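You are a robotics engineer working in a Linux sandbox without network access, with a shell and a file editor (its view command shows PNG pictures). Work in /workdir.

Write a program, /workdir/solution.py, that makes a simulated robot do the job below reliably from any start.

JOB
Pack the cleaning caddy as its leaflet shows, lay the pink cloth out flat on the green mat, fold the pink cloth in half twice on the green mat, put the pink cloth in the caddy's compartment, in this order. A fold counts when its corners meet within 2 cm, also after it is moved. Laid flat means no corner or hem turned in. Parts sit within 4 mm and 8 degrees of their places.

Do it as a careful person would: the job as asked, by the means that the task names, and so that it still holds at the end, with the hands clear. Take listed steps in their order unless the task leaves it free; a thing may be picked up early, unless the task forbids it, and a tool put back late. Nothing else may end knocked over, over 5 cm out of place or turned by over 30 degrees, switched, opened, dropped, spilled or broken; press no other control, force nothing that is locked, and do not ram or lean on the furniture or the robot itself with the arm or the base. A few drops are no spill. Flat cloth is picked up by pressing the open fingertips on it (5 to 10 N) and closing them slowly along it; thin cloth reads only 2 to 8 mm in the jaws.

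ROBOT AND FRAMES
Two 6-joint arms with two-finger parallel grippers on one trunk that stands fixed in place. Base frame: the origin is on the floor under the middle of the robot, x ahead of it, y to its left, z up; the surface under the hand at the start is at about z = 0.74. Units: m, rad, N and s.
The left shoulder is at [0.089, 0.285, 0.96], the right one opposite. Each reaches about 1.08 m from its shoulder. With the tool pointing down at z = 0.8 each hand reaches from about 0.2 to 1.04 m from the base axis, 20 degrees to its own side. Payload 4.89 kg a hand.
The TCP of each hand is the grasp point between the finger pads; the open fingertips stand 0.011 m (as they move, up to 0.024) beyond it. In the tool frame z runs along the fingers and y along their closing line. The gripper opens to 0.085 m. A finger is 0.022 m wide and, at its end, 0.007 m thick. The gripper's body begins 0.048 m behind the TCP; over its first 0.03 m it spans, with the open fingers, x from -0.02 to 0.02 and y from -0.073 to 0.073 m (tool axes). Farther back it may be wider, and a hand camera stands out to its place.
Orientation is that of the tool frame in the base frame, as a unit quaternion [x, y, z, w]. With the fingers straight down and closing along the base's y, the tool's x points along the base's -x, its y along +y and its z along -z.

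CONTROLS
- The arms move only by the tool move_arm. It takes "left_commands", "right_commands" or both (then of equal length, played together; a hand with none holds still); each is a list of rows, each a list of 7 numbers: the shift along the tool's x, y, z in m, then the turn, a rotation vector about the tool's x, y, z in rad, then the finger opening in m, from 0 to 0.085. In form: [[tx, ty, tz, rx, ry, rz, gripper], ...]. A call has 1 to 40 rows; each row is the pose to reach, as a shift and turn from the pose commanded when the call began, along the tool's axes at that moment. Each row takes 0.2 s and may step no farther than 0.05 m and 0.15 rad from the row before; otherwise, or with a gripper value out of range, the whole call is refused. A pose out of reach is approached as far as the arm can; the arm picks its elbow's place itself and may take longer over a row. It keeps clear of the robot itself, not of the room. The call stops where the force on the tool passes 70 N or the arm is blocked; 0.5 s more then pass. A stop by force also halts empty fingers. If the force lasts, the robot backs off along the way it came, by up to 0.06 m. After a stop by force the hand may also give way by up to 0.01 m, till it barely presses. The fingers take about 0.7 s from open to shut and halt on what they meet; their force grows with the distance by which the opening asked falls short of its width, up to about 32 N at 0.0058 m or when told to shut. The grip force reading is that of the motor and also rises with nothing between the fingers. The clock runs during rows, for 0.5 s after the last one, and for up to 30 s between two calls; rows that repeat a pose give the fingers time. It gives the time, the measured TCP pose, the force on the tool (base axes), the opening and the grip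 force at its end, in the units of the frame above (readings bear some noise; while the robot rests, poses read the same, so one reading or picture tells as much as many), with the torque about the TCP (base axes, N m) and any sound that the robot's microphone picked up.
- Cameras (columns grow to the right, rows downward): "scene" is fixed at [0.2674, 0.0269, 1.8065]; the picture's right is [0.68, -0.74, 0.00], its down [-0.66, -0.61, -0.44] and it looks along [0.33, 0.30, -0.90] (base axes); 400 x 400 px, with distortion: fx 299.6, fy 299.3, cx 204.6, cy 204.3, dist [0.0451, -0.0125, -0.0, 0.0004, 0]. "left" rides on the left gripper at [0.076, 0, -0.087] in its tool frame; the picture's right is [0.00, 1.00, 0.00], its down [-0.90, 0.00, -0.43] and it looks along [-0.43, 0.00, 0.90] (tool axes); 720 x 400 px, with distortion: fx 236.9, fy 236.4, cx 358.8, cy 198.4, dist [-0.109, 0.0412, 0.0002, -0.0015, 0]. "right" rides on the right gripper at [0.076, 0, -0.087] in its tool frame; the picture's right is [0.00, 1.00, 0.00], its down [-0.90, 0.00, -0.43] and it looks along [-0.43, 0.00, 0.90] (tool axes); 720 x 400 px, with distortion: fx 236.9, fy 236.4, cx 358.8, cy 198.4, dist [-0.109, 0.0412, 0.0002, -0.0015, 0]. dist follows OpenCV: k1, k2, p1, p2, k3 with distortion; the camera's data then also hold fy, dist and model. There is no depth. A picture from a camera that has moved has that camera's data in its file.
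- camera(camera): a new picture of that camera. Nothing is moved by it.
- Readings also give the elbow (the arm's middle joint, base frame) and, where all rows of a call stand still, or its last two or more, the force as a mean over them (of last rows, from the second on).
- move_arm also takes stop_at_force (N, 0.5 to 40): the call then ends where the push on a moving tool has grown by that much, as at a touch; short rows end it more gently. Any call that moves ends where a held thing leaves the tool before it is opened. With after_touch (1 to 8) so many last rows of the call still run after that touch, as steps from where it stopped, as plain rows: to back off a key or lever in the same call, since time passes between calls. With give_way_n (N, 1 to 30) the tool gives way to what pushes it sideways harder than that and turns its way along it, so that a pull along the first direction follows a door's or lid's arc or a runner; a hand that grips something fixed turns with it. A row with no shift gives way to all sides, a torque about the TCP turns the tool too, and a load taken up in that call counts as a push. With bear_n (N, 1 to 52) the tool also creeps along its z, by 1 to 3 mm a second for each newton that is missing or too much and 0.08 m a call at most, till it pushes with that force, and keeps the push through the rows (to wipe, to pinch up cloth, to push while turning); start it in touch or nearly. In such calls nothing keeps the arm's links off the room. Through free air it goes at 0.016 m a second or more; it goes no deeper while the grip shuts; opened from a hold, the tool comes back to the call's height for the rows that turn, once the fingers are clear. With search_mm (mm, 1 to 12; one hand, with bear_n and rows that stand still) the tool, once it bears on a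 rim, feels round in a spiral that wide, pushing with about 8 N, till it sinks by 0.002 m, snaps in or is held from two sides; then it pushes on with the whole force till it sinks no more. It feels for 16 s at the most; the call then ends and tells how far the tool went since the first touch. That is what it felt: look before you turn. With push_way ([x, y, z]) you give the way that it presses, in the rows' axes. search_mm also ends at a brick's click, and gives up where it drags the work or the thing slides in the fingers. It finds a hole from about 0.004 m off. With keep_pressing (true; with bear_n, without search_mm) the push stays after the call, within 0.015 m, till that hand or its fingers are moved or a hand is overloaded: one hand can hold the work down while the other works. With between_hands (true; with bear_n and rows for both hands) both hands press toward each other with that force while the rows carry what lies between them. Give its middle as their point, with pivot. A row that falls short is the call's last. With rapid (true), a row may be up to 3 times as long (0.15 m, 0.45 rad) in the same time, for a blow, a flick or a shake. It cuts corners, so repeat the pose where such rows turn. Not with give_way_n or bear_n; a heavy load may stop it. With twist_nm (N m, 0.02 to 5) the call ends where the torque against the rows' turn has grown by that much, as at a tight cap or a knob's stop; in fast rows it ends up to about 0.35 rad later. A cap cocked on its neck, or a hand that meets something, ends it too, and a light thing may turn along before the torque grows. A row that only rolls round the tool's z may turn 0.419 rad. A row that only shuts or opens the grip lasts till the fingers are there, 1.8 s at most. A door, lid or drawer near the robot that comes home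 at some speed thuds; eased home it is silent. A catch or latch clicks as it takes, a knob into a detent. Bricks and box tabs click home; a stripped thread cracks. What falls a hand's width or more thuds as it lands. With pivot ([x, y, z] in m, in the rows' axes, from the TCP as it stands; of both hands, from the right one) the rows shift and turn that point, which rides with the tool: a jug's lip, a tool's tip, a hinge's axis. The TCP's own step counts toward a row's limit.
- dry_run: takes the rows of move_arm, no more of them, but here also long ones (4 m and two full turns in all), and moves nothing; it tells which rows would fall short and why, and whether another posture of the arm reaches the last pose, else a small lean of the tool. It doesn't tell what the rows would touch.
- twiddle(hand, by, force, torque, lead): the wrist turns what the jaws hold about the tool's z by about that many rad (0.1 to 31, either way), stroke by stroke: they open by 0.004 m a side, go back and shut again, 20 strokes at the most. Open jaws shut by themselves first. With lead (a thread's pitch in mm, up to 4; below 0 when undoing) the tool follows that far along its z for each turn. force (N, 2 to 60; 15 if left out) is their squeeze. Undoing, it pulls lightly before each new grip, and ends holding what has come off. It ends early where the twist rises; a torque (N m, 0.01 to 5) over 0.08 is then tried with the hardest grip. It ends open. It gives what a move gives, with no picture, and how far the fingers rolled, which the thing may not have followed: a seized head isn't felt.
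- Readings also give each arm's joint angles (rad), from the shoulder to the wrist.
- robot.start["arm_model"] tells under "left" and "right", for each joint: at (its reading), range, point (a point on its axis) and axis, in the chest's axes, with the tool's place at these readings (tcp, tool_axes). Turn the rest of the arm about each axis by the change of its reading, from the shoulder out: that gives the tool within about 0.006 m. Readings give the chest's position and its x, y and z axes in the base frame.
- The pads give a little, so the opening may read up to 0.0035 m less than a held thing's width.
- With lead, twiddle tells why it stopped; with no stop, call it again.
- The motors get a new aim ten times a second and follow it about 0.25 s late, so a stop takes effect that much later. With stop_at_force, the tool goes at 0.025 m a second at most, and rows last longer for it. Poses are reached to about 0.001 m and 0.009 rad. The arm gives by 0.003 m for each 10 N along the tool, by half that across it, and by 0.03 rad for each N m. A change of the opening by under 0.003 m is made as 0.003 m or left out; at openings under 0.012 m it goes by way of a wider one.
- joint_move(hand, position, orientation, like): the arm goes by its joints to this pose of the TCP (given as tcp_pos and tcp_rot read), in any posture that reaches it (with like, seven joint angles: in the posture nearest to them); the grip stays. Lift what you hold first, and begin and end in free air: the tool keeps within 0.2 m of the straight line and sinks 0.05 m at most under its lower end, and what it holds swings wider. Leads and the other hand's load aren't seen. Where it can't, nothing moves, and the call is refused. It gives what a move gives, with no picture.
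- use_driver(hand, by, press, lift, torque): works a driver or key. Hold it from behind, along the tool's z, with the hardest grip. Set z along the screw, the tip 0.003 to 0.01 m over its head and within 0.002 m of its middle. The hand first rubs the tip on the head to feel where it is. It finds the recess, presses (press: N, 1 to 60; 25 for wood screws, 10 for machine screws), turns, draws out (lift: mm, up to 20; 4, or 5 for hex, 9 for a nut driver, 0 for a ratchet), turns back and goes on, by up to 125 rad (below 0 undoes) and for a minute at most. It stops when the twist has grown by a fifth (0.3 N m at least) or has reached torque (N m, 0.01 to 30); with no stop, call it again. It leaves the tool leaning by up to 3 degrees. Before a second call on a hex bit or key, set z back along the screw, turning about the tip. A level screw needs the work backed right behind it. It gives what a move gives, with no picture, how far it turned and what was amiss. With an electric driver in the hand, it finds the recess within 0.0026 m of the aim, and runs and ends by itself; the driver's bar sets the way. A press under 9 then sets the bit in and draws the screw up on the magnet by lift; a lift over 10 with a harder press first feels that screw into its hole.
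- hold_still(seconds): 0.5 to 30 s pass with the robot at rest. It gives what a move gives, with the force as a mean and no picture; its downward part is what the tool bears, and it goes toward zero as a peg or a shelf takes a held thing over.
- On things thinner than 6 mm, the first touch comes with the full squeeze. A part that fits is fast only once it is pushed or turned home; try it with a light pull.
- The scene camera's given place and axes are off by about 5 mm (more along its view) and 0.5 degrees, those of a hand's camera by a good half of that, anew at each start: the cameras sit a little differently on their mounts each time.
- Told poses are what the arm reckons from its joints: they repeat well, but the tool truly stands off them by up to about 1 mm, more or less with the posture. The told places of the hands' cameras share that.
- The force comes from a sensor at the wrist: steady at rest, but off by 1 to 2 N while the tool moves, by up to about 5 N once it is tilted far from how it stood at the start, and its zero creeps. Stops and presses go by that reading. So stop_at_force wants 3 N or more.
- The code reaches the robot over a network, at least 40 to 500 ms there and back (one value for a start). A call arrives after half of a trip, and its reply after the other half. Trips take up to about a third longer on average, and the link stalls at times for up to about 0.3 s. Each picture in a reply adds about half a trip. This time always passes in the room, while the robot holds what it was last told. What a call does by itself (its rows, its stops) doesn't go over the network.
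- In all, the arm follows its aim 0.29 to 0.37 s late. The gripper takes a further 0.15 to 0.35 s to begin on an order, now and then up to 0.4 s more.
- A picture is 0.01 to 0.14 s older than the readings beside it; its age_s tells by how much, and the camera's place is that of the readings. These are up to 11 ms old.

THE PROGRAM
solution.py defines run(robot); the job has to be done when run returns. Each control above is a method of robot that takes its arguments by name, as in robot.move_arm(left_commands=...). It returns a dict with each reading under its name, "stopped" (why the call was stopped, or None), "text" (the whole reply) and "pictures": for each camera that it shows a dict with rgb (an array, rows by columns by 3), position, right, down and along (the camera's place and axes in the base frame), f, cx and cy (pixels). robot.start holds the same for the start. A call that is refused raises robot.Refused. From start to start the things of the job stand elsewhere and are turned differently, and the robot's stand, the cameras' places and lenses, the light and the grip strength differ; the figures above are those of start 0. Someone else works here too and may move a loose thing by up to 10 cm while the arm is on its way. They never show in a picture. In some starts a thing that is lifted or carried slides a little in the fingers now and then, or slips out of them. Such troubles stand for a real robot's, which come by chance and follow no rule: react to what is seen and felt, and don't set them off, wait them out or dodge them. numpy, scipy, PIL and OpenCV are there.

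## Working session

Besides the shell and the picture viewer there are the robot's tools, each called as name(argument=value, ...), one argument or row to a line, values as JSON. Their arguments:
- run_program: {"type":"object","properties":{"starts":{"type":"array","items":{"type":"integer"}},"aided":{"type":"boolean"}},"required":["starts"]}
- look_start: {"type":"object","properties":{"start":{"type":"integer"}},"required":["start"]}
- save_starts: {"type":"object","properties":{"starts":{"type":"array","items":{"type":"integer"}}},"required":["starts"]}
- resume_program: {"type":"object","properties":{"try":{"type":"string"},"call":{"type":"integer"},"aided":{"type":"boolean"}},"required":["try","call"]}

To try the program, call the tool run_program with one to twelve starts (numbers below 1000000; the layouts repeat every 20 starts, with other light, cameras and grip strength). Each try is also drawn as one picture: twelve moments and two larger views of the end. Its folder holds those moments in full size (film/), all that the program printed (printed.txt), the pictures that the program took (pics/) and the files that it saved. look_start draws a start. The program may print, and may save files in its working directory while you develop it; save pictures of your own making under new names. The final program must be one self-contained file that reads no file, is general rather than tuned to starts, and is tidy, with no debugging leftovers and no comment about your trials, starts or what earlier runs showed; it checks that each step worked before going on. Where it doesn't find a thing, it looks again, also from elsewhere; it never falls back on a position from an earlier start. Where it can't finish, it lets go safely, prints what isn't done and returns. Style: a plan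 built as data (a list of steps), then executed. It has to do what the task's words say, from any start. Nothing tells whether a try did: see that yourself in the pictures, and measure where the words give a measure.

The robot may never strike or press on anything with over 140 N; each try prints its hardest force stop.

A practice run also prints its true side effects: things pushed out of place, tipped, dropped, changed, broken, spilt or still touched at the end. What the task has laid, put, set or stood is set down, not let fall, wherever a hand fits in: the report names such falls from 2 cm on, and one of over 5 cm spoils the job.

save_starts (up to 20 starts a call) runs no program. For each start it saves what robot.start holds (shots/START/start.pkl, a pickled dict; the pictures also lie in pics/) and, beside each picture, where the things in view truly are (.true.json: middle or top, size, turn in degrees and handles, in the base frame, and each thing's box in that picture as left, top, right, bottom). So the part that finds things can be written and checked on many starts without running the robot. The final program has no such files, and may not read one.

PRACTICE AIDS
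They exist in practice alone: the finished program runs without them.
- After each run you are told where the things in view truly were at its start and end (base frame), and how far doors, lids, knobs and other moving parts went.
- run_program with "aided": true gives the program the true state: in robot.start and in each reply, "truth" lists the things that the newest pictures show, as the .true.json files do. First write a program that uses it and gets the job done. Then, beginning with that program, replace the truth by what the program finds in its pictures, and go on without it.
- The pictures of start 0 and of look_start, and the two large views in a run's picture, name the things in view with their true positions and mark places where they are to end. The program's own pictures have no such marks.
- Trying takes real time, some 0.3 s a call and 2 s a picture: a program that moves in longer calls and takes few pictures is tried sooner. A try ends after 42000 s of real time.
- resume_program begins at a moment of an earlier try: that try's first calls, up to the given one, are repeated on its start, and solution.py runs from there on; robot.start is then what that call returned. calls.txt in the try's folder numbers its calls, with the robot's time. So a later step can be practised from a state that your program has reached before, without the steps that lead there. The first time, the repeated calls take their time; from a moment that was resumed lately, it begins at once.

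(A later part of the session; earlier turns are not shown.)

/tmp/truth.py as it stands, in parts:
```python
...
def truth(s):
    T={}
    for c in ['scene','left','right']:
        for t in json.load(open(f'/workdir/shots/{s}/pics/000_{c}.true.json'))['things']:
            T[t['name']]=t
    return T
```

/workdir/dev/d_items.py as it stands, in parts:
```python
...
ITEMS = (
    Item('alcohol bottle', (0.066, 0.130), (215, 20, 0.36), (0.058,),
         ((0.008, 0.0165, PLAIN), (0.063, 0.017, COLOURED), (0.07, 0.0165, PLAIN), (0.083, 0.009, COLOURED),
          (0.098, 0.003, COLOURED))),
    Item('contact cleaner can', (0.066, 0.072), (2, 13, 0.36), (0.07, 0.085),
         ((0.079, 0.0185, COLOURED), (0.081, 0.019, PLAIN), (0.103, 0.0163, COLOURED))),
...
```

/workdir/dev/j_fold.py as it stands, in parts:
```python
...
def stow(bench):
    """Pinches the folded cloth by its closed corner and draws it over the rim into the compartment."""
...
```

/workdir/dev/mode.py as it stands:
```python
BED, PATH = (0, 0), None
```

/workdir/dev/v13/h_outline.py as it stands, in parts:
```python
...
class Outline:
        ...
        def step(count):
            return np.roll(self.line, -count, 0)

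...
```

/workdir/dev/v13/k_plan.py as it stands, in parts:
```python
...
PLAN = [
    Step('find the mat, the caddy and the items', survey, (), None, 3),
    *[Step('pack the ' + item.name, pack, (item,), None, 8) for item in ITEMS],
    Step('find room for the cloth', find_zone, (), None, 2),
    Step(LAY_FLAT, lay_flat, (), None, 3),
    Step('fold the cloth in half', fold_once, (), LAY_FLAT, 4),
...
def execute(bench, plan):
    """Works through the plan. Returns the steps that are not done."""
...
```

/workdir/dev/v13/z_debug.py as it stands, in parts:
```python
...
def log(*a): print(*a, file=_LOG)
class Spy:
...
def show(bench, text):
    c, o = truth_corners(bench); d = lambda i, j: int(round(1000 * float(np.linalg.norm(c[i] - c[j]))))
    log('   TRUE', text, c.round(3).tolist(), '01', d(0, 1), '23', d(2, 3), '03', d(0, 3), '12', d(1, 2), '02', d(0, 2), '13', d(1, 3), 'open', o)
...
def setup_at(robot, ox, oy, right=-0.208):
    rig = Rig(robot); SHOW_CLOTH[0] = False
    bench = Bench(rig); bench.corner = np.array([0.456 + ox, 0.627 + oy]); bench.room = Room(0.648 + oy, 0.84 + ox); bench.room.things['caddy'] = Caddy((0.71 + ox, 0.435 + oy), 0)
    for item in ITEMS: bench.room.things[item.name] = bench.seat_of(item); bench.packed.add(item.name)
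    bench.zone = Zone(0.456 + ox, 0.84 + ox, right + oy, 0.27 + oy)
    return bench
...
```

```bash
cd /workdir; cat dev/i_cloth.py
```

```text
# ---------------------------------------------------------------- handling the cloth

Spot = namedtuple('Spot', 'xy out flip opening lean', defaults=[0.0])
Spot.yaw = property(lambda spot: wrap(angle_of(spot.out) + spot.flip))
Spot.turn = property(lambda spot: Rot.from_rotvec(spot.lean * np.cross(UP, at(spot.out, 0))) * down(spot.yaw))
Release = namedtuple('Release', 'xy belief')

# The last stations of a laying: the hand comes down backward, so that the held tip lands outward.
LANDING = ((-0.016, 0.024, 0),) * 2 + ((0, 0.005, 0),)

# Then the fingers, bearing on the cloth, open its ridge and take up the slack: their opening, and how far they have drawn.
SMOOTHING = ([(0, 0)] * 3 + [(opening, 0) for opening in np.arange(0.012, 0.045, 0.004)]
             + [(0.044, drawn) for drawn in (0, 0.008, 0.016, 0.024, 0.024)])

# How often the cloth is looked at and worked on before the step counts as failed.
ROUNDS = 16


class Zone:
    """The free part of the mat, in which the cloth is worked."""

    def __init__(self, front, back, right, left):
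        self.front, self.back, self.right, self.left = front, back, right, left
        self.middle = np.array([front + 0.18, (right + left) / 2])


def tip_pose(rig, hand, tip, turn, opening=0.0):
    """The way point that has the fingertips at `tip`, with the tool leaned outward as far as the reach needs."""
    out = unit(at(tip[:2] - rig.arms[hand].points[0, :2], 0))
    turns = Rot.from_rotvec(np.arange(0, 0.9, 0.06)[:, None] * np.cross(out, UP)) * turn
    positions = tip - turns.apply(UP) * tip_reach(opening)
    best = int(np.argmax(rig.arms[hand].solve(positions + 0.008 * out, turns)[1]))
    return positions[best], turns[best], opening


def tip_of(rig, hand):
    return rig.position(hand) + rig.turn(hand).apply(UP) * tip_reach(rig.width(hand))


def leeway(bench, ways, out_of_reach=-1.0, transit=True):
    """The least gap, to the room or between the arms, along these ways and, with `transit`, on the way to them."""
    rig = bench.rig
    count = len(next(iter(ways.values())))
    ways = {hand: ways.get(hand, [(rig.position(hand), None, None)] * count) for hand in HANDS}
    first = 1 if transit else len(rig.trace({hand: way[:1] for hand, way in ways.items()}, step=0.04, spin=0.2)['left']) - 1
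    balls, gaps = [], []
    for hand, way in rig.trace(ways, step=0.04, spin=0.2).items():
        centres, radii, reached = body_balls(rig, hand, np.array([p for p, _, _ in way[first:]]),
                                             Rot.concatenate([r for _, r, _ in way[first:]]), 0.04)
        balls.append((centres, radii + 0.024 * (np.arange(-len(radii), 0) == WRIST_BALL)))
        gaps.append(min(bench.room.clearance(centres, radii).min() + 0.008, np.inf if reached.all() else out_of_reach))
    (left, left_radii), (right, right_radii) = balls
    return min(*gaps, (np.linalg.norm(left[:, :, None] - right[:, None], axis=-1) - left_radii[:, None] - right_radii).min())


def wrist_allows(hand, *yaws):
    return all(-2.9 < SIDE[hand] * yaw < 2.45 for yaw in yaws)


def aside(bench, hand):
    """Where a hand waits, out of the other's way and view."""
    zone = bench.zone
    return at((min(zone.front - 0.04, 0.42), zone.left + 0.22 if hand == 'left' else zone.right - 0.1), 1.06), down(), OPEN


def raised(rig, hand, z=0.9):
    """The way point over the hand: away from the other hand if that is near, and drawn in as far as the reach needs."""
    apart = at(rig.position(hand) - rig.position(OTHER[hand]), 0)
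    above = at(rig.position(hand), max(rig.position(hand)[2], z)) + unit(apart) * max(0.11 - np.linalg.norm(apart) / 2, 0)
    places = above + np.arange(0, 0.1, 0.02)[:, None] * unit(at(rig.arms[hand].points[0] - above, 0))
    return places[np.argmax(rig.arms[hand].solve(places, rig.turn(hand))[1])], None, None


def part_hands(bench, ways):
    """Raises both hands and leads them along these ways: at once, one after the other, or by way of their waiting places."""
    rig = bench.rig
    up = {hand: raised(rig, hand, 0.87) for hand in HANDS}
    detours = [dict(left=[], right=[])] + [{first: ways[first][:1], OTHER[first]: [up[OTHER[first]]]} for first in HANDS]
    detours += [{first: [aside(bench, first)] * 2, second: [up[second], aside(bench, second)]} for first, second in OTHER.items()]
    options = []
    for detour in detours:
        option = {hand: [up[hand]] + detour[hand] + ways[hand] for hand in HANDS}
        options.append((leeway(bench, option, 0.0) - 0.001 * len(options), option))
        if options[-1][0] > 0.002:
            break
    log('   part', [round(float(o[0]), 3) for o in options])
    stopped = rig.follow(max(options, key=lambda option: option[0])[1])
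    if stopped:
        raise Trouble(stopped)


def see_cloth(bench, above=None, height=0.3, z=MAT_Z + 0.003, yaw=0.0):
    """The cloth's whole outline: from straight `above` a point if one is given, else from over the zone."""
    rig, zone = bench.rig, bench.zone
    eyes = [] if above is None else [(above, height, down(yaw, -0.15))]
    eyes += [(zone.middle + shift, 0.46, down()) for shift in ((-0.07, 0), (0.05, 0), (-0.15, 0), (-0.07, 0.22), (-0.07, -0.15))]
    for xy, rise, turn in eyes:
        tcp = at(xy, MAT_Z + rise) - turn.apply(CAMERA)
        part_hands(bench, {'left': [tip_pose(rig, 'left', tcp + turn.apply(UP) * tip_reach(OPEN), turn, OPEN)], 'right': [aside(bench, 'right')]})
        bench.view = bench.look()
        outline = spot_cloth(bench.view, z)
        record(bench, outline)
        if outline and outline.whole:
            return outline
    raise Trouble('the cloth is not to be seen whole')


def find_zone(bench):
    """Measures the free stretch of mat beside the caddy."""
    front, left = bench.corner[0], bench.caddy.place(Caddy.HALF * [[-1, -1], [1, -1]])[:, 1].min()
    back = min(bench.room.boards_x, front + 0.41)
    bench.zone = Zone(front, back, left - 0.46, left)
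    see_cloth(bench)
    bench.zone = Zone(front, back, np.clip(free_width(bench.view, front, left), left - 0.5, left - 0.36), left)
    log('zone', vars(bench.zone))


def pinch_ways(bench, spots):
    """Way points down to just over the cloth; a hand that has no spot goes aside."""
    ways = {hand: [aside(bench, hand)] * 3 for hand in HANDS}
    for hand, spot in spots.items():
        fingers = spot.turn.apply(UP) * tip_reach(spot.opening)
        ways[hand] = [(at(spot.xy - [back, 0], MAT_Z + rise + 0.011 * spot.lean) - fingers, spot.turn, spot.opening)
                      for back, rise in ((0.03, 0.1), (0, 0.04), (0, 0.007))]
    return ways


def holding(rig, hands=HANDS, least=0.0012):
    return [hand for hand in hands if rig.grip[hand] == 0 and least < rig.width(hand) < 0.016]


def let_go(rig, hands, opening=0.04):
    rig.fingers(hands, [opening])
    rig.follow({hand: [(rig.position(hand) - 0.07 * rig.turn(hand).apply(UP), None, None)] for hand in hands})


def lift_off(rig, hands):
    rig.follow({hand: [(rig.position(hand) + rise * UP, None, None) for rise in (0.002, 0.005, 0.025)] for hand in hands})


def pinch(bench, spots, force=7, least=0.00215):
    """Pinches the cloth up at these spots; a hand that gets no firm hold tries again a little farther in."""
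    rig, empty = bench.rig, dict(spots)
    bench.spots = spots
    stopped = rig.follow(pinch_ways(bench, spots))
    for attempt in range(4):
        if stopped:
            break
        rig.send({hand: [[0, 0, 0, 0, 0, 0, opening] for opening in [spot.opening] * 2 + list(np.linspace(spot.opening, 0.012, 4)) + [0, 0]]
                  for hand, spot in empty.items()}, bear_n=force)
        note_pinch(bench, empty, attempt)
        empty = {hand: spot._replace(xy=spot.xy - 0.004 * spot.out, opening=spot.opening + 0.005)
                 for hand, spot in empty.items() if not holding(rig, [hand], least)}
        if not empty:
            return
        rig.fingers(list(empty), [0.015])
        rig.follow({hand: [(rig.position(hand) + 0.025 * UP, None, None)] for hand in empty})
        stopped = rig.follow({hand: pinch_ways(bench, empty)[hand][1:] for hand in empty}, rest=2)
    let_go(rig, list(spots))
    raise Trouble('the fingers have missed the cloth')


def carry(rig, ways, **options):
    """Moves the hands that hold the cloth, and checks that they still hold it."""
    stopped = rig.follow(ways, **options)
    if len(holding(rig, ways)) < len(ways):
        raise Trouble('the cloth has slipped from the fingers')
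    if stopped and 'stop_at_force' not in options:
        raise Trouble(stopped)


def laying_way(rig, hand, end, way, turn, stations):
    """Way points along `way` to `end`; each station tells how far back and how high the fingertips are, and how the tool leans."""
    axis = np.cross(UP, at(way, 0))
    return [tip_pose(rig, hand, at(end - back * way, MAT_Z + rise), Rot.from_rotvec(lean * axis) * turn)
            for back, rise, lean in stations]


def dragging(length, run):
    """Stations that sweep the lower end of a cloth, hanging `length` low, back along the mat and draw the rest out after it."""
    return (run, length + 0.025, 0), (run - 0.1, length - 0.035, 0), *LANDING


def trail(bench, hand):
    """Lets the cloth hang from the hand that holds it and trails it out across the zone. Returns where it was let go."""
    rig, zone, plans = bench.rig, bench.zone, []
    ends = np.array([[zone.front + 0.07, zone.left], [zone.back - 0.05, zone.right + 0.08]])
    here, yaw_now = tip_of(rig, hand), yaw_of(rig.turn(hand))
    for start, end in (ends, ends[::-1]):
        yaw = wrap(angle_of(end - start) + bench.spots[hand].flip)
        way = [tip_pose(rig, hand, at(here + share * (at(zone.middle, 0) - here), max(here[2], MAT_Z + rise)),
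                        down(yaw_now + share * (yaw - yaw_now))) for share, rise in ((0, 0.05), (0.9, 0.37))]
        way += laying_way(rig, hand, end, unit(end - start), down(yaw), dragging(0.375, np.linalg.norm(end - start)))
        gap = leeway(bench, {hand: way, OTHER[hand]: [aside(bench, OTHER[hand])] * len(way)})
        plans.append((min(gap, 0.005) + wrist_allows(hand, yaw) - 0.001 * abs(yaw - yaw_now), way, end))
    _, way, end = max(plans, key=lambda plan: plan[0])
    log('   lanes', [round(p[0], 4) for p in plans])
    carry(rig, {hand: way[:3]}, step=0.04, rest=5)
    note_hang(bench, [hand])
    carry(rig, {hand: way[3:]}, step=0.03)
    show(bench, 'laid')
    let_go(rig, [hand])
    return {hand: end}


def lay_down(bench):
    """Frees the hands after a mishap; what one still holds of the cloth is trailed out. Returns where that was let go."""
    rig = bench.rig
    kept = holding(rig)[:1]
    free = [hand for hand in HANDS if hand not in kept]
    rig.fingers(free, [0.04])
    rig.follow({hand: [raised(rig, hand), aside(bench, hand)] for hand in free})
    try:
        return trail(bench, *kept) if kept else {}
    except Trouble:
        let_go(rig, kept)
        return {}


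# ---------------------------------------------------------------- laying the cloth flat

def spot_at(tip, flip, toward):
    """Where and how to pinch the cloth at a tip of its outline.

    A square corner is pinched so that the ridge runs along the weave, beside the hem that leads more nearly `toward` a point.
    """
    if not np.radians(68) < tip.angle < np.radians(112):
        return Spot(tip.xy - np.interp(np.degrees(tip.angle), [50, 140], [0.026, 0.02]) * tip.out, tip.out, flip, 0.04)
    side = np.copysign(1, cross2(toward - tip.xy, tip.out))
    hem = angle_of(-tip.out) + side * tip.angle / 2
    along = 0.018 + max(0.035 / np.tan(tip.angle), -0.003)
    return Spot(tip.xy + along * heading(hem) + 0.028 * heading(hem - side * np.pi / 2), -heading(hem), flip, 0.04)


def plan_pick(bench, tip):
    """The spot at which one hand can best pinch the cloth by this tip, or None."""
    plans = []
    for hand, flip in itertools.product(HANDS, (0, np.pi)):
        spots = {hand: spot_at(tip, flip, bench.zone.middle)}
        if wrist_allows(hand, spots[hand].yaw):
            gap = leeway(bench, pinch_ways(bench, spots))
            if gap > 0:
                plans.append((min(gap, 0.01) - 0.002 * abs(spots[hand].yaw), spots))
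    return max(plans, key=lambda plan: plan[0])[1:] if plans else None


def pick_and_trail(bench, spots):
    pinch(bench, spots)
    return trail(bench, *spots)


def plan_spread(bench, outline, first, second, turn_over):
    """How both hands can lift the cloth by these two tips and turn it to face the robot, or None."""
    rig, zone, plans = bench.rig, bench.zone, []
    for tips in (dict(zip(HANDS, pair)) for pair in ((first, second), (second, first))):
        places = {hand: spot_at(tips[hand], 0, tips[OTHER[hand]].xy).xy for hand in HANDS}
        chord, middle = places['left'] - places['right'], (places['left'] + places['right']) / 2
        swing, span = wrap(np.pi / 2 - angle_of(chord)), max(np.linalg.norm(chord) - 0.03, 0.17)
        face = np.sign(cross2(chord, outline.middle - middle))
        way = -face if turn_over else face
        if abs(swing) > 2.0:
            continue
        for flips in itertools.product((0, np.pi), repeat=2):
            spots = {hand: spot_at(tips[hand], flip, tips[OTHER[hand]].xy) for hand, flip in zip(HANDS, flips)}
            yaws = {hand: spots[hand].yaw + swing + wrap(SIDE[hand] * (2 - face) * np.pi / 4 - angle_of(tips[hand].out) - swing)
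                    for hand in HANDS}
            if not all(wrist_allows(hand, spots[hand].yaw, yaws[hand]) for hand in HANDS):
                continue
            ways, lift = pinch_ways(bench, spots), {hand: [] for hand in HANDS}
            for hand, (share, rise) in itertools.product(HANDS, ((0, 0.05), (0.25, 0.15), (0.6, 0.26), (1, 0.33))):
                xy = (middle + share * (zone.middle - [0.03 * way, 0] - middle)
                      + SIDE[hand] * heading(angle_of(chord) + share * swing) * (span + (0.02 if not share else 0)) / 2)
                lift[hand].append(tip_pose(rig, hand, at(xy, MAT_Z + rise), down(spots[hand].yaw + share * (yaws[hand] - spots[hand].yaw))))
            gap = leeway(bench, {hand: ways[hand] + lift[hand] for hand in HANDS})
            if gap > 0:
                effort = abs(swing) - 2 * face + 0.5 * sum(abs(spots[hand].yaw) + abs(yaws[hand]) for hand in HANDS)
                plans.append((min(gap, 0.01) - 0.002 * effort, spots, lift, yaws, way))
    return max(plans, key=lambda plan: plan[0])[1:] if plans else None


def spread(bench, spots, lift, yaws, way):
    """Holds the cloth up taut between both hands and draws it out on the mat. Returns where it was let go.

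    Going forward it is drawn up over the bench's front edge, which turns out whatever is tucked under.
    """
    rig, zone = bench.rig, bench.zone
    pinch(bench, spots)
    carry(rig, lift, step=0.04)
    carry(rig, {hand: [(np.array([x, zone.middle[1] + SIDE[hand] * 0.185, z]), None, None)]
                for hand in HANDS for x, _, z in [rig.position(hand)]}, step=0.0025, stop_at_force=4)
    span = np.linalg.norm(tip_of(rig, 'left') - tip_of(rig, 'right'))
    log('   span %.3f way %d' % (span, way))
    if span > 0.35:
        raise Trouble('the hands hold opposite corners')
    if way > 0:
        end, stations = zone.front + 0.245, ((0.315, 0.27, 0), (0.315, 0.11, 0), (0.21, 0.06, 0), *LANDING)
    else:
        end = zone.front + 0.09
        stations = dragging(np.interp(span, [0.27, 0.3], [0.25, 0.235]), zone.back + 0.04 - end)
    ends, ahead = {hand: np.array([end, zone.middle[1] + SIDE[hand] * (span / 2 - 0.003)]) for hand in HANDS}, np.array([way, 0])
    lay = {hand: laying_way(rig, hand, ends[hand], ahead, down(yaws[hand]), stations) for hand in HANDS}
    log('   lay leeway %.4f' % leeway(bench, lay))
    carry(rig, {hand: lay[hand][:1] for hand in HANDS}, step=0.025, rest=5)
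    note_hang(bench, spots)
    carry(rig, {hand: lay[hand][1:] for hand in HANDS}, step=0.03)
    show(bench, 'laid')
    rig.follow({hand: [tip_pose(rig, hand, at(ends[hand] + (opening / 2 + drawn) * ahead, MAT_Z + 0.005), down(yaws[hand]), opening)
                       for opening, drawn in SMOOTHING] for hand in HANDS}, bear_n=4)
    lift_off(rig, HANDS)
    return {hand: xy + 0.05 * ahead for hand, xy in ends.items()}


def plan_shove(bench, outline):
    """How one hand can press on the middle of a cloth that lies off the middle of the zone, or None."""
    if np.linalg.norm(outline.middle - bench.zone.middle) > 0.06:
        return plan_pick(bench, Tip(outline.middle + [0.01, 0], heading(0), np.pi))
    return None


def shove(bench, spots):
    """Slides the cloth to the middle of the zone under the fingertips."""
    rig, (hand,) = bench.rig, spots
    ways = pinch_ways(bench, spots)
    rig.follow({each: way[:2] for each, way in ways.items()})
    rig.go(hand, ways[hand][2][0] - 0.006 * UP, step=0.005, stop_at_force=3)
    rig.go(hand, at(bench.zone.middle - [0.03, 0], rig.position(hand)[2]), step=0.02, bear_n=5)
    let_go(rig, [hand])
    return {}


def short_lines(outline):
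    """The lines of the weave, along the hems and midway between them, that fall short: their ends and what they lack."""
    frame, _ = outline.frame()
    lines = []
    for a, b, c, d in (frame, np.roll(frame, 1, 0)):
        ends = [np.array([outline.nearest(a + share * (d - a)), outline.nearest(b + share * (c - b))]) for share in (0.5, 0.11, 0.89)]
        lacks = [CLOTH - np.linalg.norm(first - second) for first, second in ends]
        lines += [line for line, least in zip(zip(ends, lacks), [0.004] + [max(lacks[0], 0) + 0.004] * 2) if line[1] > least]
    return lines


def cut_corners(outline):
    """The corners that are turned in: where the outline ends there, the direction out and the depth that is missing."""
    frame, _ = outline.frame()
    outs = [unit(corner - outline.middle) for corner in frame]
    depths = [((corner - outline.line) @ out).min() for corner, out in zip(frame, outs)]
    log('   corner depths', (1000 * np.array(depths)).round(1))
    return [(corner - depth * out, out, depth) for corner, out, depth in zip(frame, outs, depths) if depth > 0.006]


def stroke(bench, ends, lack):
    """Draws the rucks out of a line of the cloth, under the fingers of both hands; the tools lean apart if they need room."""
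    rig, out, plans = bench.rig, unit(ends[0] - ends[1]), []
    for lean, yaw, sides in itertools.product((0.0, 0.35), (0.0, 1.57), ((1, -1), (-1, 1))):
        ways, drawn = {}, {}
        for hand, side in zip(HANDS, sides):
            turn = Rot.from_euler('x', -SIDE[hand] * lean) * down(-SIDE[hand] * yaw)
            poses = [tip_pose(rig, hand, at(ends.mean(0) + side * out * length / 2, MAT_Z + rise), turn, 0.016) for length, rise in
                     [(CLOTH - lack - 0.075, rise) for rise in (0.09, 0.04, 0.009 + 0.02 * lean)] + [(CLOTH - 0.061, 0.009 + 0.02 * lean)]]
            ways[hand], drawn[hand] = poses[:3], poses[2:3] * 4 + poses[3:] * 2
        gap = min(leeway(bench, {hand: ways[hand] + drawn[hand] for hand in HANDS}, transit=False), 0.012)
        plans.append((gap - 0.004 * lean - 0.001 * abs(yaw - 1.57 * abs(out[0])), ways, drawn))
    gap, ways, drawn = max(plans, key=lambda plan: plan[0])
    log('   stroke lack %.3f gap %.3f' % (lack, gap), ends.round(3).tolist())
    if gap > 0:
        part_hands(bench, ways)
        rig.follow(drawn, step=0.008, bear_n=4)
        lift_off(rig, HANDS)
        show(bench, 'stroked')


def best_hand(bench, out, stations, lean=0.0):
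    """The hand that can best lead its fingers, parted along `out`, through these (place, height, opening), and its way."""
    plans = []
    for hand, side in itertools.product(HANDS, (1, -1)):
        yaw = wrap(angle_of(out) + side * np.pi / 2)
        turn = Rot.from_rotvec(lean * np.cross(UP, at(out, 0))) * down(yaw)
        way = [(at(xy, MAT_Z + rise) - turn.apply(UP) * tip_reach(opening), turn, opening) for xy, rise, opening in stations]
        if wrist_allows(hand, yaw):
            gap = leeway(bench, {hand: way, OTHER[hand]: [aside(bench, OTHER[hand])] * len(way)}, transit=False)
            plans.append((min(gap, 0.005) - 0.001 * abs(yaw), hand, way))
    gap, hand, way = max(plans, key=lambda plan: plan[0])
    log('   best hand', hand, 'gap %.3f' % gap, out.round(2))
    return (hand, way) if gap > -0.005 else (None, None)


def brush(bench, edge, out, depth):
    """Turns out what lies turned in on top at this edge: one finger pins the cloth while the other sweeps outward."""
    rig, pin = bench.rig, edge - out * (depth + 0.028)
    openings = np.arange(0.012, min(1.7 * depth + 0.045, 0.08), 0.005)
    stations = [(0.1, openings[0]), (0.04, openings[0])] + [(0.009, opening) for opening in openings]
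    log('   brush depth %.3f' % depth, edge.round(3))
    hand, way = best_hand(bench, out, [(pin + out * opening / 2, rise, opening) for rise, opening in stations], -0.02)
    if hand:
        part_hands(bench, {hand: way[:3], OTHER[hand]: [aside(bench, OTHER[hand])] * 3})
        rig.follow({hand: way[2:3] * 2 + [pose for pose in way[2:] + way[-1:] for _ in range(2)]}, bear_n=5)
        show(bench, 'worked')
        lift_off(rig, [hand])


def touch_up(bench, outline, touches, stubborn):
    """Works on a cloth that is nearly flat without lifting it. Tells whether there was such work.

    Short lines are stroked. Corners that stay turned in are brushed: small ones at once, large ones if they are `stubborn`.
    """
    lines, corners, share = short_lines(outline), cut_corners(outline), outline.area / CLOTH ** 2
    large = any(depth > 0.016 for _, _, depth in corners)
    may_stroke = lines and share > 0.9 and not large and touches.count(stroke) < 2
    may_brush = corners and (stubborn if large else share > 0.93) and brush not in touches
    if not may_stroke and not may_brush:
        return False
    routine, jobs = (brush, corners) if may_brush and (touches or not may_stroke) else (stroke, lines)
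    log('   MOVE', routine.__name__, len(jobs))
    touches.append(routine)
    for job in jobs:
        try:
            routine(bench, *job)
        except Trouble as trouble:
            log('TROUBLE', trouble)
            lay_down(bench)
    return True


def shortfalls(corners):
    """For each corner, by how much its distances to the other three fall short of the flat cloth's."""
    return sum(np.maximum(full - np.linalg.norm(corners - np.roll(corners, k, 0), axis=1), 0) for k, full in ((1, CLOTH), (2, DIAGONAL), (3, CLOTH)))


def flatness(outline):
    """By how much the outline misses that of the flat cloth, at its worst."""
    frame, stray = outline.frame()
    sides = np.linalg.norm(frame - np.roll(frame, 1, 0), axis=1)
    log('   flat? sides', sides.round(3), 'stray %.3f area %.3f' % (stray, outline.area / CLOTH ** 2), shortfalls(outline.corners()).round(3))
    return max(1.25 * stray, np.abs(sides - CLOTH).max(), CLOTH - outline.area / CLOTH)


def corner_beliefs(outline, tips, releases):
    """How surely each tip is one of the cloth's own corners: by its shape, and by how the cloth last hung."""
    places, angles = np.array([tip.xy for tip in tips]), np.degrees([tip.angle for tip in tips])
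    beliefs = np.interp(np.linalg.norm(places - outline.middle, axis=1), [0.08, 0.17], [0.4, 0.75])
    if outline.area > 0.78 * CLOTH ** 2:
        corners = outline.corners()
        lacks = shortfalls(corners)
        distances = np.linalg.norm(places[:, None] - corners, axis=-1)
        beliefs = np.interp(lacks - lacks.min(), [0, 0.08], [0.95, 0.45])[distances.argmin(1)] * np.where(distances.min(1) < 0.025, 1, 0.2)
        for release in releases:
            beliefs[np.linalg.norm(places - release.xy, axis=1) < 0.06] *= 0.6 + 0.4 * release.belief
    elif releases:
        offsets, single = places - releases[0].xy, len(releases) == 1
        drops = np.linalg.norm(offsets, axis=1) if single else np.abs(cross2(unit(releases[1].xy - releases[0].xy), offsets))
        beliefs += np.interp(drops.max() - drops, [0.025, 0.06], [1, 0]) * np.interp(drops, [0.17, 0.24], [0, 1]) * (0.95 - beliefs)
        for release in releases:
            near = np.linalg.norm(places - release.xy, axis=1) < 0.05
            beliefs[near] = np.interp(drops.max(), [0.3, 0.345], [0.2, 0.9]) if single else 0.3 + 0.45 * release.belief
    return beliefs * np.interp(angles, [55, 80, 96, 106, 125, 150], [0.85, 1, 1, 0.5, 0.15, 0])


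def spread_worth(outline, first, second, belief, other_belief):
    """The chance of a gain from lifting the cloth by a believed corner and a second point of the outline."""
    chord, share = second.xy - first.xy, outline.area / CLOTH ** 2
    span = np.linalg.norm(chord)
    longest = outline.line[np.argmax(np.linalg.norm(outline.line - first.xy, axis=1))] - first.xy
    diagonal = unit(longest) if np.linalg.norm(longest) > 0.34 else -first.out
    slant, other_slant = np.degrees(np.arccos(np.clip([unit(chord) @ diagonal, unit(chord) @ second.out], -1, 1)))
    neighbour = (other_belief * np.interp(span, [0.245, 0.278, 0.305, 0.32], [0, 1, 1, 0]) * np.interp(share, [0.45, 0.62], [0.4, 1])
                 * np.interp([slant, other_slant], [15, 33, 57, 75], [0, 1, 1, 0]).prod())
    flank = (np.interp(span, [0.18, 0.25, 0.325, 0.35], [0, 0.55, 0.55, 0]) * np.interp(slant, [5, 16, 35, 55, 70], [0, 0.8, 1, 1, 0])
             * np.interp(np.degrees(second.angle), [140, 175], [1, 0.9]) * np.interp(np.linalg.norm(longest), [0.3, 0.345], [0.4, 1])
             * np.interp(share, [0.6, 0.75], [1, 0.6]) * np.interp(np.linalg.norm(longest - chord), [0.05, 0.09], [0, 1]))
    if 0.42 < share < 0.55 and slant > 40 and np.linalg.norm(longest) > 0.38:
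        return 0.0
    backward = abs(angle_of(first.xy + chord / 2 - outline.middle)) > 1.95
    return belief * max(neighbour, flank) * (0.6 if backward and share > 0.78 else 1)


def next_move(bench, outline, releases, afresh, turn_over):
    """The most promising move that the arms can make: its routine, its plan and the belief in each hand's tip."""
    tips = outline.tips()
    beliefs = corner_beliefs(outline, tips, releases)
    anchor = releases[0].xy if len(releases) == 1 else outline.middle
    remoteness = np.array([np.linalg.norm(tip.xy - anchor) for tip in tips])
    choices = [(0.17 + 0.1 * beliefs[i] - 0.4 * (remoteness.max() - remoteness[i]) - 0.01 * tip.angle, (i,)) for i, tip in enumerate(tips)]
    if not afresh:
        choices += [(spread_worth(outline, tips[i], tips[j], beliefs[i], beliefs[j]), (i, j))
                    for i, j in itertools.permutations(range(len(tips)), 2)]
    for rank, (worth, taken) in enumerate(sorted(choices, reverse=True)):
        chosen = [tips[i] for i in taken]
        plan = plan_pick(bench, *chosen) if len(taken) == 1 else plan_spread(bench, outline, *chosen, turn_over)
        if plan:
            note_choice(bench, tips, beliefs, taken, worth)
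            held = {hand: beliefs[min(taken, key=lambda i: np.linalg.norm(tips[i].xy - spot.xy))] for hand, spot in plan[0].items()}
            return (pick_and_trail if len(taken) == 1 else spread), plan, held
        log('   no way for', taken, round(worth, 2))
        plan = plan_shove(bench, outline) if rank == (6 if outline.area > 0.78 * CLOTH ** 2 else 0) else None
        if plan:
            return shove, plan, {}
    raise Trouble('no part of the cloth is within reach')


def lay_flat(bench):
    """Lifts and lays the cloth till it lies flat: what hangs lowest is a corner, and two neighbouring corners open it.

    A corner that neither hanging nor brushing opens is caught underneath; the cloth is then turned over to bring it on top.
    """
    releases, touches, stubborn, turned = [Release(xy, 0.5) for xy in bench.let_go_at.values()], [], False, False
    idle, best = (4, CLOTH ** 2) if bench.folds and not releases else (0, 0.0)
    bench.folds, bench.let_go_at = 0, {}
    for _ in range(ROUNDS):
        outline = bench.cloth = see_cloth(bench)
        nearly = outline.area > 0.76 * CLOTH ** 2 and outline.frame()[1] < 0.05
        if nearly and outline.area > 0.93 * CLOTH ** 2:
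            outline = bench.cloth = see_cloth(bench, outline.middle + [0.015, 0], 0.34)
        if flatness(outline) < 0.007 + 0.0015 * len(touches):
            return
        if nearly and touch_up(bench, outline, touches, stubborn):
            continue
        stubborn = nearly and bool(cut_corners(outline))
        idle = 0 if outline.area > best + 0.004 else idle + 1
        turned = (stubborn and brush in touches or idle > 1 and outline.area < 0.85 * best) and not turned
        best = max(best, outline.area)
        routine, plan, held = next_move(bench, outline, releases, idle >= (2 if best < 0.7 * CLOTH ** 2 else 6), turned)
        log('   MOVE', routine.__name__ + ' OVER' * bool(turned))
        try:
            places = routine(bench, *plan)
        except Trouble as trouble:
            log('TROUBLE', trouble)
            places = lay_down(bench)
        releases, touches = [Release(xy, 0 if turned else held.get(hand, 0.5)) for hand, xy in places.items()], []
        if len(places) < 2:
            best = 0.0
    raise Trouble('the cloth does not come to lie flat')
```

```bash
cd /workdir; cat > dev/r16.py <<'EOF'
def run(robot):
    global STOWING
    robot = Spy(robot); log('BEGIN', time.strftime('%H:%M:%S'), {k: v.get('centre') for k, v in robot.truth.items()})
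    pen = robot.truth.get('flux pen', {}).get('centre')
    cloth = robot.truth.get('pink cloth', {})
    folded = 'own_corners' in cloth and np.ptp(np.array(cloth['own_corners'])[:, :2], axis=0).max() < 0.03
    if not folded:
        bench = setup_at(robot, 0.05, 0.05)
        for item in ITEMS[3:]: del bench.room.things[item.name]; bench.packed.discard(item.name)
        bench.tried.add('flux pen')
        left = execute(bench, [step._replace(tries=2) for step in PLAN[4:5]]); print('left', left)
    else:
        bench = setup_at(robot, *BED); bench.folds = 2; bench.find_caddy = lambda: None
        bench.cloth = type('C', (), dict(middle=np.array(cloth['centre'][:2])))
        STOWING = PATH or STOWING
        log('== stow')
        try: stow(bench)
        except Trouble as e: log('TROUBLE', e); print('TROUBLE', e)
        show(bench, 'END')
    log('FINISH', time.strftime('%H:%M:%S'))
EOF
bash dev/mk.sh h_outline.py i_cloth.py j_fold.py k_plan.py z_debug.py mode.py r16.py; grep -n "ITEMS = " -A12 dev/d_items.py; cat dev/g_pack.py; cat runs/056_start807/calls.txt | sed -n 75,112p; cat shots/0/*.true.json 2>/dev/null | head -50
```

```text
12:ITEMS = (
13-    Item('alcohol bottle', (0.066, 0.130), (215, 20, 0.36), (0.058,),
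14-         ((0.008, 0.0165, PLAIN), (0.063, 0.017, COLOURED), (0.07, 0.0165, PLAIN), (0.083, 0.009, COLOURED),
15-          (0.098, 0.003, COLOURED))),
16-    Item('contact cleaner can', (0.066, 0.072), (2, 13, 0.36), (0.07, 0.085),
17-         ((0.079, 0.0185, COLOURED), (0.081, 0.019, PLAIN), (0.103, 0.0163, COLOURED))),
18-    Item('swab tube', (0.0, 0.130), (126, 12, 0.26), (0.065, 0.08),
19-         ((0.005, 0.014, PLAIN), (0.073, 0.0147, COLOURED), (0.079, 0.015, PLAIN), (0.089, 0.016, COLOURED))),
20-    Item('flux pen', (0.0, 0.072), (50, 13, 0.36), (0.075, 0.1),
21-         ((0.011, 0.0085, PLAIN), (0.091, 0.0085, COLOURED), (0.118, 0.006, PLAIN))),
22-    Item('grease pot', (-0.066, 0.130), (268, 22, 0.2), (0.055,),
23-         ((0.004, 0.0205, PLAIN), (0.033, 0.0205, COLOURED), (0.039, 0.0205, PLAIN), (0.049, 0.022, COLOURED))),
24-    Item('solder tube', (-0.066, 0.072), (26, 11, 0.36), (0.065, 0.08),


# ---------------------------------------------------------------- packing

Grasp = namedtuple('Grasp', 'position turn goal end_turn opening rise')
YAWS = np.radians(np.arange(-150, 151, 10))


def holds(item, shape, grip, pitch, depth):
    """The hand's poses (yaws, positions, turns) at the item: pitched against its axis, the fingertips `depth` past it."""
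    slant, way = np.arccos(shape.axis[2]), angle_of(shape.axis)
    yaws = YAWS if abs(shape.axis[2]) > 0.98 else wrap(way + np.array([0, np.pi]))
    turns = Rot.from_rotvec(slant * np.cross(UP, at(heading(way), 0))) * Rot.concatenate([down(yaw, pitch) for yaw in yaws])
    return yaws, shape.foot + shape.axis * grip - turns.apply(UP) * (tip_reach(2 * item.radius) - depth), turns


def choose_grasp(bench, item, goal, needed):
    """The grip that leaves the most room, at least the `needed`, both where the item is and at its goal; or None."""
    shape, opening = bench.room.things[item.name], 2 * item.radius + 0.014
    slants = np.arccos([shape.axis[2], goal.axis[2]])
    if slants[1] > 0.9:
        grips, pitches = item.height * np.array([0.5, 0.35, 0.65, 0.22, 0.78]), np.outer([1.57, 1.25, 1.9, 0.9, 2.2, 2.4], [1, -1]).ravel()
    elif slants[0] > 0.9:
        grips, pitches = np.subtract(item.grips, 0.02), (0.7, 0.8, 0.95, 0.55, -0.8, -0.95, -1.1)
    else:
        grips, pitches = np.subtract(item.grips, 0.02), (0, -0.2, -0.35, -0.5, -0.65, -0.8, 0.2, 0.35, 0.5)
    best = (-np.inf, None)
    for deepest, grip, pitch in itertools.product((0.02, 0.007) if slants[0] > 0.3 else (0.02,), grips, pitches):
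        leans = np.abs(slants - abs(pitch))
        if leans.max() > 1.12:
            continue
        depth = min([deepest] + [(item.radius - 0.002 - 0.011 * np.sin(lean)) / np.cos(lean) for lean in leans[slants > 0.9]])
        ends = [holds(item, place, grip + depth * (slants[1] < 0.9), pitch, depth) for place in (shape, goal)]
        gaps = [np.min([room_for(bench.rig, bench.room, 'left', positions + z * UP, turns, opening - less, skip=[item.name])
                        for z, less in stages], axis=0).clip(max=0.012)
                for (_, positions, turns), stages in zip(ends, (((0.14, 0), (0, 0), (0, 0.016)), ((0.14, 0.006), (0, 0.006))))]
        (yaws, positions, turns), (end_yaws, _, end_turns) = ends
        score = (np.minimum(gaps[0][:, None], gaps[1]) + 0.3 * (gaps[0][:, None] + gaps[1]) - 0.0006 * np.abs(yaws[:, None] - end_yaws)
                 - 0.0001 * np.abs(end_yaws) - 0.003 * leans[1] - 0.6 * (0.02 - deepest))
        score[(gaps[0][:, None] < needed) | (gaps[1] < (-0.01 if slants[1] < 0.9 else -0.002))] = -np.inf
        (i, j), rise = np.unravel_index(np.argmax(score), score.shape), (item.height - grip + 0.05 - depth) * UP
        if score[i, j] > best[0]:
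            best = score[i, j], Grasp(positions[i], turns[int(i)], goal, end_turns[int(j)], opening, rise)
        if best[0] > 0.0185:
            break
    return best[1]


def hover_over(bench, grasp):
    travel(bench.rig, bench.room, 'left', grasp.position + grasp.rise, grasp.turn, grasp.opening, sink=grasp.rise[2])


def reach_round(bench, item, grasp):
    """Lowers the open fingers round the item. Tells whether they got there and it is seen between them."""
    rig = bench.rig
    rig.go('left', grasp.position + grasp.rise - 0.015 * UP, grasp.turn)
    if not rig.go('left', grasp.position, grasp.turn, step=0.005, stop_at_force=8):
        view = bench.look()
        log('   between', round(agreement(view, item, bench.room.things[item.name]), 2))
        if bench.hidden(view, item.name) or agreement(view, item, bench.room.things[item.name]) > 0.5:
            return True
    rig.go('left', grasp.position + grasp.rise, grasp.turn, step=0.025)
    return False


def approach(bench, item):
    """Brings the open fingers round the standing item, following it if it has been moved, and returns the grasp."""
    things = bench.room.things
    for _ in range(3):
        if item.name not in things and bench.find_items([item.name]):
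            break
        grasp, planned = choose_grasp(bench, item, bench.seat_of(item), -0.01), things[item.name].foot
        if grasp is None:
            break
        hover_over(bench, grasp)
        if item.name not in bench.note_items(bench.look()):
            del things[item.name]
            continue
        shift = things[item.name].foot - planned
        grasp = grasp._replace(position=grasp.position + shift)
        if np.linalg.norm(shift) < 0.007 and reach_round(bench, item, grasp):
            return grasp
    raise Trouble('could not get the fingers round the %s' % item.name)


class Held:
    """An item in the left hand."""

    def __init__(self, rig, item, shape):
        self.rig, self.item, self.width = rig, item, rig.width('left')
        to_tool = rig.turn('left').inv()
        self.foot = to_tool.apply(shape.foot - rig.position('left')) * [1, 0, 1]
        heights = np.linspace(0.6 * item.radius, item.height - item.radius, 4)
        self.balls = self.foot + heights[:, None] * to_tool.apply(shape.axis), np.full(4, item.radius)

    def foot_z(self):
        return (self.rig.position('left') + self.rig.turn('left').apply(self.foot))[2]

    def tcp_for(self, xy, z, turn):
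        return at(xy, z) - turn.apply(self.foot)

    def check(self):
        if abs(self.rig.width('left') - self.width) > 0.0035:
            raise Trouble('the %s has slipped from the fingers' % self.item.name)


def push_into_well(bench, held, turn):
    """Lowers the item into its well, feeling for it where it meets the rim. Tells whether it went home.

    An item that keeps stopping well under the rim is home too: it has slid down in the fingers.
    """
    rig, aim = bench.rig, bench.caddy.place(held.item.well)
    for attempt in range(4):
        rig.go('left', held.tcp_for(aim, Caddy.RIM_Z + 0.008, turn), turn, step=0.02)
        free = rig.force('left')
        if attempt == 3:
            rig.fingers(['left'], [rig.grip['left']] * 3, bear_n=12, search_mm=9, push_way=turn.inv().apply(-UP).tolist())
        else:
            rig.go('left', held.tcp_for(aim, Caddy.FLOOR_Z - 0.003, turn), turn, step=0.004, stop_at_force=8)
        if held.foot_z() > Caddy.FLOOR_Z + 0.003:
            rig.go('left', rig.position('left') - 0.003 * UP, rest=2)
            if (rig.force('left') - free)[2] < 3:
                rig.go('left', rig.position('left') - (held.foot_z() - Caddy.FLOOR_Z + 0.003) * UP, step=0.004, stop_at_force=10)
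        held.check()
        if held.foot_z() < (Caddy.RIM_Z - 0.007 if attempt else Caddy.FLOOR_Z + 0.01):
            return True
        aim = aim + 0.0015 * unit((rig.force('left') - free)[:2])
    return False


def take(bench, item, grasp):
    """Grips the item that is between the fingers and lifts it."""
    rig, stood = bench.rig, bench.room.things.pop(item.name)
    rig.fingers(['left'], [2 * item.radius - 0.007])
    if abs(rig.width('left') - 2 * item.radius + 0.002) > (0.005 if stood.axis[2] > 0.9 else 0.0065):
        rig.fingers(['left'], [grasp.opening])
        rig.go('left', grasp.position + grasp.rise, step=0.025)
        raise Trouble('the fingers have missed the %s' % item.name)
    held = Held(rig, item, stood)
    rig.go('left', grasp.position + 0.05 * UP, step=0.025)
    note_lifted(bench, item, held, grasp)
    held.check()
    return held


def put_in_well(bench, item, grasp):
    """Takes the item that is between the fingers, carries it to its well and pushes it home."""
    rig, room, held = bench.rig, bench.room, take(bench, item, grasp)

    def hover(z):
        position = held.tcp_for(bench.caddy.place(item.well), z, grasp.end_turn)
        travel(rig, room, 'left', position, grasp.end_turn, load=held.balls, sink=z - Caddy.FLOOR_Z)
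        held.check()

    hover(MAT_Z + 0.14)
    if not bench.note_caddy(bench.look()):
        if not any(bench.note_caddy(view) for view in bench.views(bench.caddy.middle, [((-0.03, 0.0), 1.0, 0.0, 0.0)], held.balls)):
            bench.find_caddy(held.balls)
        hover(MAT_Z + 0.14)
    seated = push_into_well(bench, held, grasp.end_turn)
    if not seated:
        rig.go('left', rig.position('left') + 0.05 * UP, step=0.025)
        travel(rig, room, 'left', grasp.position + 0.03 * UP, grasp.turn, load=held.balls)
        rig.go('left', grasp.position - 0.004 * UP, step=0.004, stop_at_force=4)
    rig.fingers(['left'], [grasp.opening - 0.006])
    rig.go('left', rig.position('left') + grasp.rise, step=0.025)
    if not seated:
        raise Trouble('the %s does not go into its well' % item.name)
    seat = bench.seat_of(item)
    fit, shape = refit(bench.look(), item, seat, 0.002)
    log('   seated check', item.name, round(fit, 2), ((shape.foot - seat.foot) * 1000).round(1))
    if fit < 0.4 or np.linalg.norm(shape.foot - seat.foot) > 0.012:
        raise Trouble('the %s is not seen in its well' % item.name)


def resting_places(bench, item):
    """The item lying in the middle of the empty compartment, the handiest way round first."""
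    middle = at(bench.caddy.place(Caddy.COMPARTMENT), Caddy.FLOOR_Z + item.radius)
    return [shape_of(item, middle - axis * item.height / 2, axis) for axis in (at(heading(angle), 0) for angle in (-2.4, -0.8, 2.4))]


def lay_ready(bench, item, grasp):
    """Takes the item that is between the fingers and lays it down where it can be gripped for its well."""
    rig, held = bench.rig, take(bench, item, grasp)
    position = held.tcp_for(grasp.goal.foot, grasp.goal.foot[2], grasp.end_turn)
    travel(rig, bench.room, 'left', position + 0.05 * UP, grasp.end_turn, load=held.balls, sink=0.05)
    held.check()
    rig.go('left', position - 0.004 * UP, step=0.005, stop_at_force=4)
    rig.fingers(['left'], [grasp.opening])
    rig.go('left', position + 0.08 * UP, step=0.025)


def rake(bench, item):
    """Rolls a lying item out from where the fingers cannot get round it, by a stroke too short to ride over it."""
    rig, room, shape, plans = bench.rig, bench.room, bench.room.things[item.name], []
    across = unit(np.cross(UP, shape.axis))

    def freedom(way):
        path = np.linspace(shape.foot, shape.foot + item.height * shape.axis, 9) + np.array([[[0.015]], [[0.03]]]) * way
        gaps = [thing.distance(path).min() for name, thing in room.things.items() if name != item.name]
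        return min(*gaps, path[..., 0].min() - bench.corner[0], 0.8 * item.radius) - 0.003 * way[1]

    way = max((across, -across), key=freedom)
    yaws = wrap(angle_of(shape.axis) + np.arange(4) * np.pi / 2)
    turns = Rot.concatenate([Rot.from_rotvec(lean * at(heading(angle), 0)) * down(yaw)
                             for lean, angle in ((0, 0), (0.4, 0), (0.4, -0.8), (0.7, 0), (0.7, -0.8)) for yaw in yaws])
    for behind, along in itertools.product(np.linspace(item.radius + 0.009, 0, 5), (0, -0.25, 0.25)):
        tip = shape.middle + along * item.height * shape.axis - behind * way + UP * np.sqrt(max(item.radius ** 2 - max(behind - 0.007, 0) ** 2, 0))
        positions = tip - turns.apply(UP) * tip_reach(0)
        gaps = np.min([room_for(rig, room, 'left', positions + shift, turns, 0.0, skip=[item.name])
                       for shift in (0.06 * UP, -0.007 * UP, 0.022 * way)], axis=0)
        scores = 10 * np.minimum(gaps + 0.003, 0) + behind - 0.01 * abs(along) - 0.0002 * np.arange(len(gaps))
        plans.append((scores.max(), positions[np.argmax(scores)], turns[int(np.argmax(scores))], behind))
    for score, position, turn, behind in sorted(plans, key=lambda plan: -plan[0]):
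        log('   RAKE', round(score, 3), round(behind, 4), way.round(2))
        if score < -0.06:
            break
        try:
            travel(rig, room, 'left', position + 0.06 * UP, turn, 0.0, sink=0.06)
        except NoWay:
            continue
        rig.go('left', position + 0.015 * UP, step=0.02)
        rig.go('left', position - 0.006 * UP, step=0.003, stop_at_force=3)
        rig.go('left', rig.position('left') + min(1.5 * behind + 0.009, 0.022) * way, step=0.002, bear_n=3)
        rig.go('left', rig.position('left') + 0.07 * UP, step=0.025)
        return
    raise Trouble('no room to get at the %s' % item.name)


def hover_over_fallen(bench, item, goals):
    """Takes the hand over the item, for the first of these goals that a grasp can serve. Returns that grasp, or None."""
    needed = -0.01 if bench.room.things[item.name].axis[2] > 0.97 else -0.002
    for grasp in filter(None, (choose_grasp(bench, item, goal, needed) for goal in goals)):
        try:
            hover_over(bench, grasp)
        except NoWay:
            continue
        return grasp
    return None


def retrieve(bench, item):
    """Packs an item that may have fallen anywhere, even into its well; it is first moved if it lies badly for that."""
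    for _ in range(6):
        bench.find_caddy()
        bench.find_fallen(item)
        shape, seat = bench.room.things[item.name], bench.seat_of(item)
        if shape.axis[2] > 0.97 and np.linalg.norm(shape.foot - seat.foot) < 0.006:
            return
        grasp = hover_over_fallen(bench, item, [seat] + resting_places(bench, item))
        log('   RETRIEVE', 'rake' if not grasp else 'direct' if grasp.goal is seat else 'relay')
        if grasp and reach_round(bench, item, grasp):
            if grasp.goal is seat:
                return put_in_well(bench, item, grasp)
            lay_ready(bench, item, grasp)
        elif abs(shape.axis[2]) < 0.9:
            rake(bench, item)
    raise Trouble('the %s cannot be gripped for its well' % item.name)


def pack(bench, item):
    if item.name not in bench.tried:
        bench.tried.add(item.name)
        put_in_well(bench, item, approach(bench, item))
    else:
        retrieve(bench, item)
    bench.packed.add(item.name)
    bench.room.things[item.name] = bench.seat_of(item)
75 129.0 s camera
76 130.3 s move_arm
77 134.3 s move_arm
78 134.4 s camera
79 136.6 s move_arm
80 137.9 s move_arm
81 139.8 s move_arm
82 141.2 s move_arm
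83 142.2 s move_arm
84 145.2 s move_arm
85 145.3 s camera
86 146.8 s move_arm
87 146.9 s camera
88 149.7 s move_arm
89 149.8 s camera
90 151.3 s move_arm
91 151.4 s camera
92 153.1 s move_arm
93 153.1 s camera
94 175.2 s move_arm
95 176.2 s move_arm
96 179.8 s move_arm
97 181.4 s move_arm
98 187.9 s move_arm
99 193.2 s move_arm
100 194.6 s move_arm
101 196.2 s move_arm
102 199.3 s move_arm
103 200.7 s move_arm
104 206.9 s move_arm
105 207.9 s move_arm
106 208.0 s camera
107 209.7 s move_arm
108 209.8 s camera
109 212.6 s move_arm
110 212.7 s camera
111 214.2 s move_arm
112 214.3 s camera
```

resume_program(
  try="056_start807",
  call=87,
  aided=true,
)

```text
start 807: the program ran to its end; ended at 339 s after 76 calls; force stops 0; side effects: none; picture: runs/057_start807/film.png
truly, at the start (base frame, m): alcohol bottle middle [0.602, 0.647, 0.789], turned 172.0 degrees; contact cleaner can middle [0.536, 0.36, 0.792], turned -118.0 degrees; swab tube middle [0.522, 0.45, 0.785], turned 53.0 degrees; flux pen middle [0.583, 0.439, 0.799], turned -90.0 degrees; grease pot middle [0.773, 0.217, 0.765], turned -49.0 degrees; solder tube middle [0.549, 0.534, 0.783], turned -107.0 degrees; pink cloth middle [0.816, 0.102, 0.758], its own corners [[0.789, 0.066, 0.741], [0.746, 0.118, 0.758], [0.727, 0.102, 0.757], [0.958, 0.046, 0.749]], 24% lying open; green mat top [0.848, 0.038, 0.74], turned 90.0 degrees; caddy's compartment top [0.76, 0.423, 0.745], turned 90.0 degrees; direction contact pad middle [0.573, -0.2, 0.75], turned -90.0 degrees; button contact pad middle [0.573, -0.275, 0.75], turned -90.0 degrees; front shell middle [0.663, -0.265, 0.752], turned -90.0 degrees; cleaning caddy middle [0.76, 0.485, 0.755], turned -90.0 degrees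; direction key middle [0.763, -0.215, 0.747], turned -90.0 degrees; menu contact pad middle [0.573, -0.345, 0.75], turned -90.0 degrees; menu key middle [0.823, -0.165, 0.747], turned -90.0 degrees
truly, at the end (base frame, m): alcohol bottle middle [0.826, 0.616, 0.794], turned 172.0 degrees; contact cleaner can middle [0.826, 0.557, 0.797], turned -119.0 degrees; swab tube middle [0.76, 0.614, 0.79], turned 52.0 degrees; flux pen middle [0.701, 0.579, 0.776], turned 93.0 degrees; grease pot middle [0.773, 0.217, 0.765], turned -49.0 degrees; solder tube middle [0.549, 0.534, 0.783], turned -107.0 degrees; pink cloth middle [0.816, 0.102, 0.758], its own corners [[0.789, 0.066, 0.741], [0.746, 0.118, 0.758], [0.727, 0.102, 0.757], [0.958, 0.046, 0.749]], 24% lying open; green mat top [0.848, 0.038, 0.74], turned 90.0 degrees; caddy's compartment top [0.76, 0.423, 0.745], turned 90.0 degrees; button contact pad middle [0.573, -0.275, 0.75], turned -90.0 degrees; direction contact pad middle [0.573, -0.2, 0.75], turned -90.0 degrees; menu contact pad middle [0.573, -0.345, 0.75], turned -90.0 degrees; front shell middle [0.663, -0.265, 0.752], turned -90.0 degrees; pad circuit board middle [0.573, -0.48, 0.753], turned -90.0 degrees; back shell middle [0.663, -0.47, 0.748], turned -90.0 degrees
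Could not pack the flux pen: the flux pen has slipped from the fingers.
Could not pack the flux pen: no room to get at the flux pen.
left [Step(name='pack the flux pen', routine=<function pack at 0x7f102e1399e0>, arguments=(Item(name='flux pen', well=(0.0, 0.072), paint=(50, 13, 0.36), grips=(0.075, 0.1), bands=((0.011, 0.0085, 2), (0.091, 0.0085, 1), (0.118, 0.006, 2))),), again=None, tries=2)]
```

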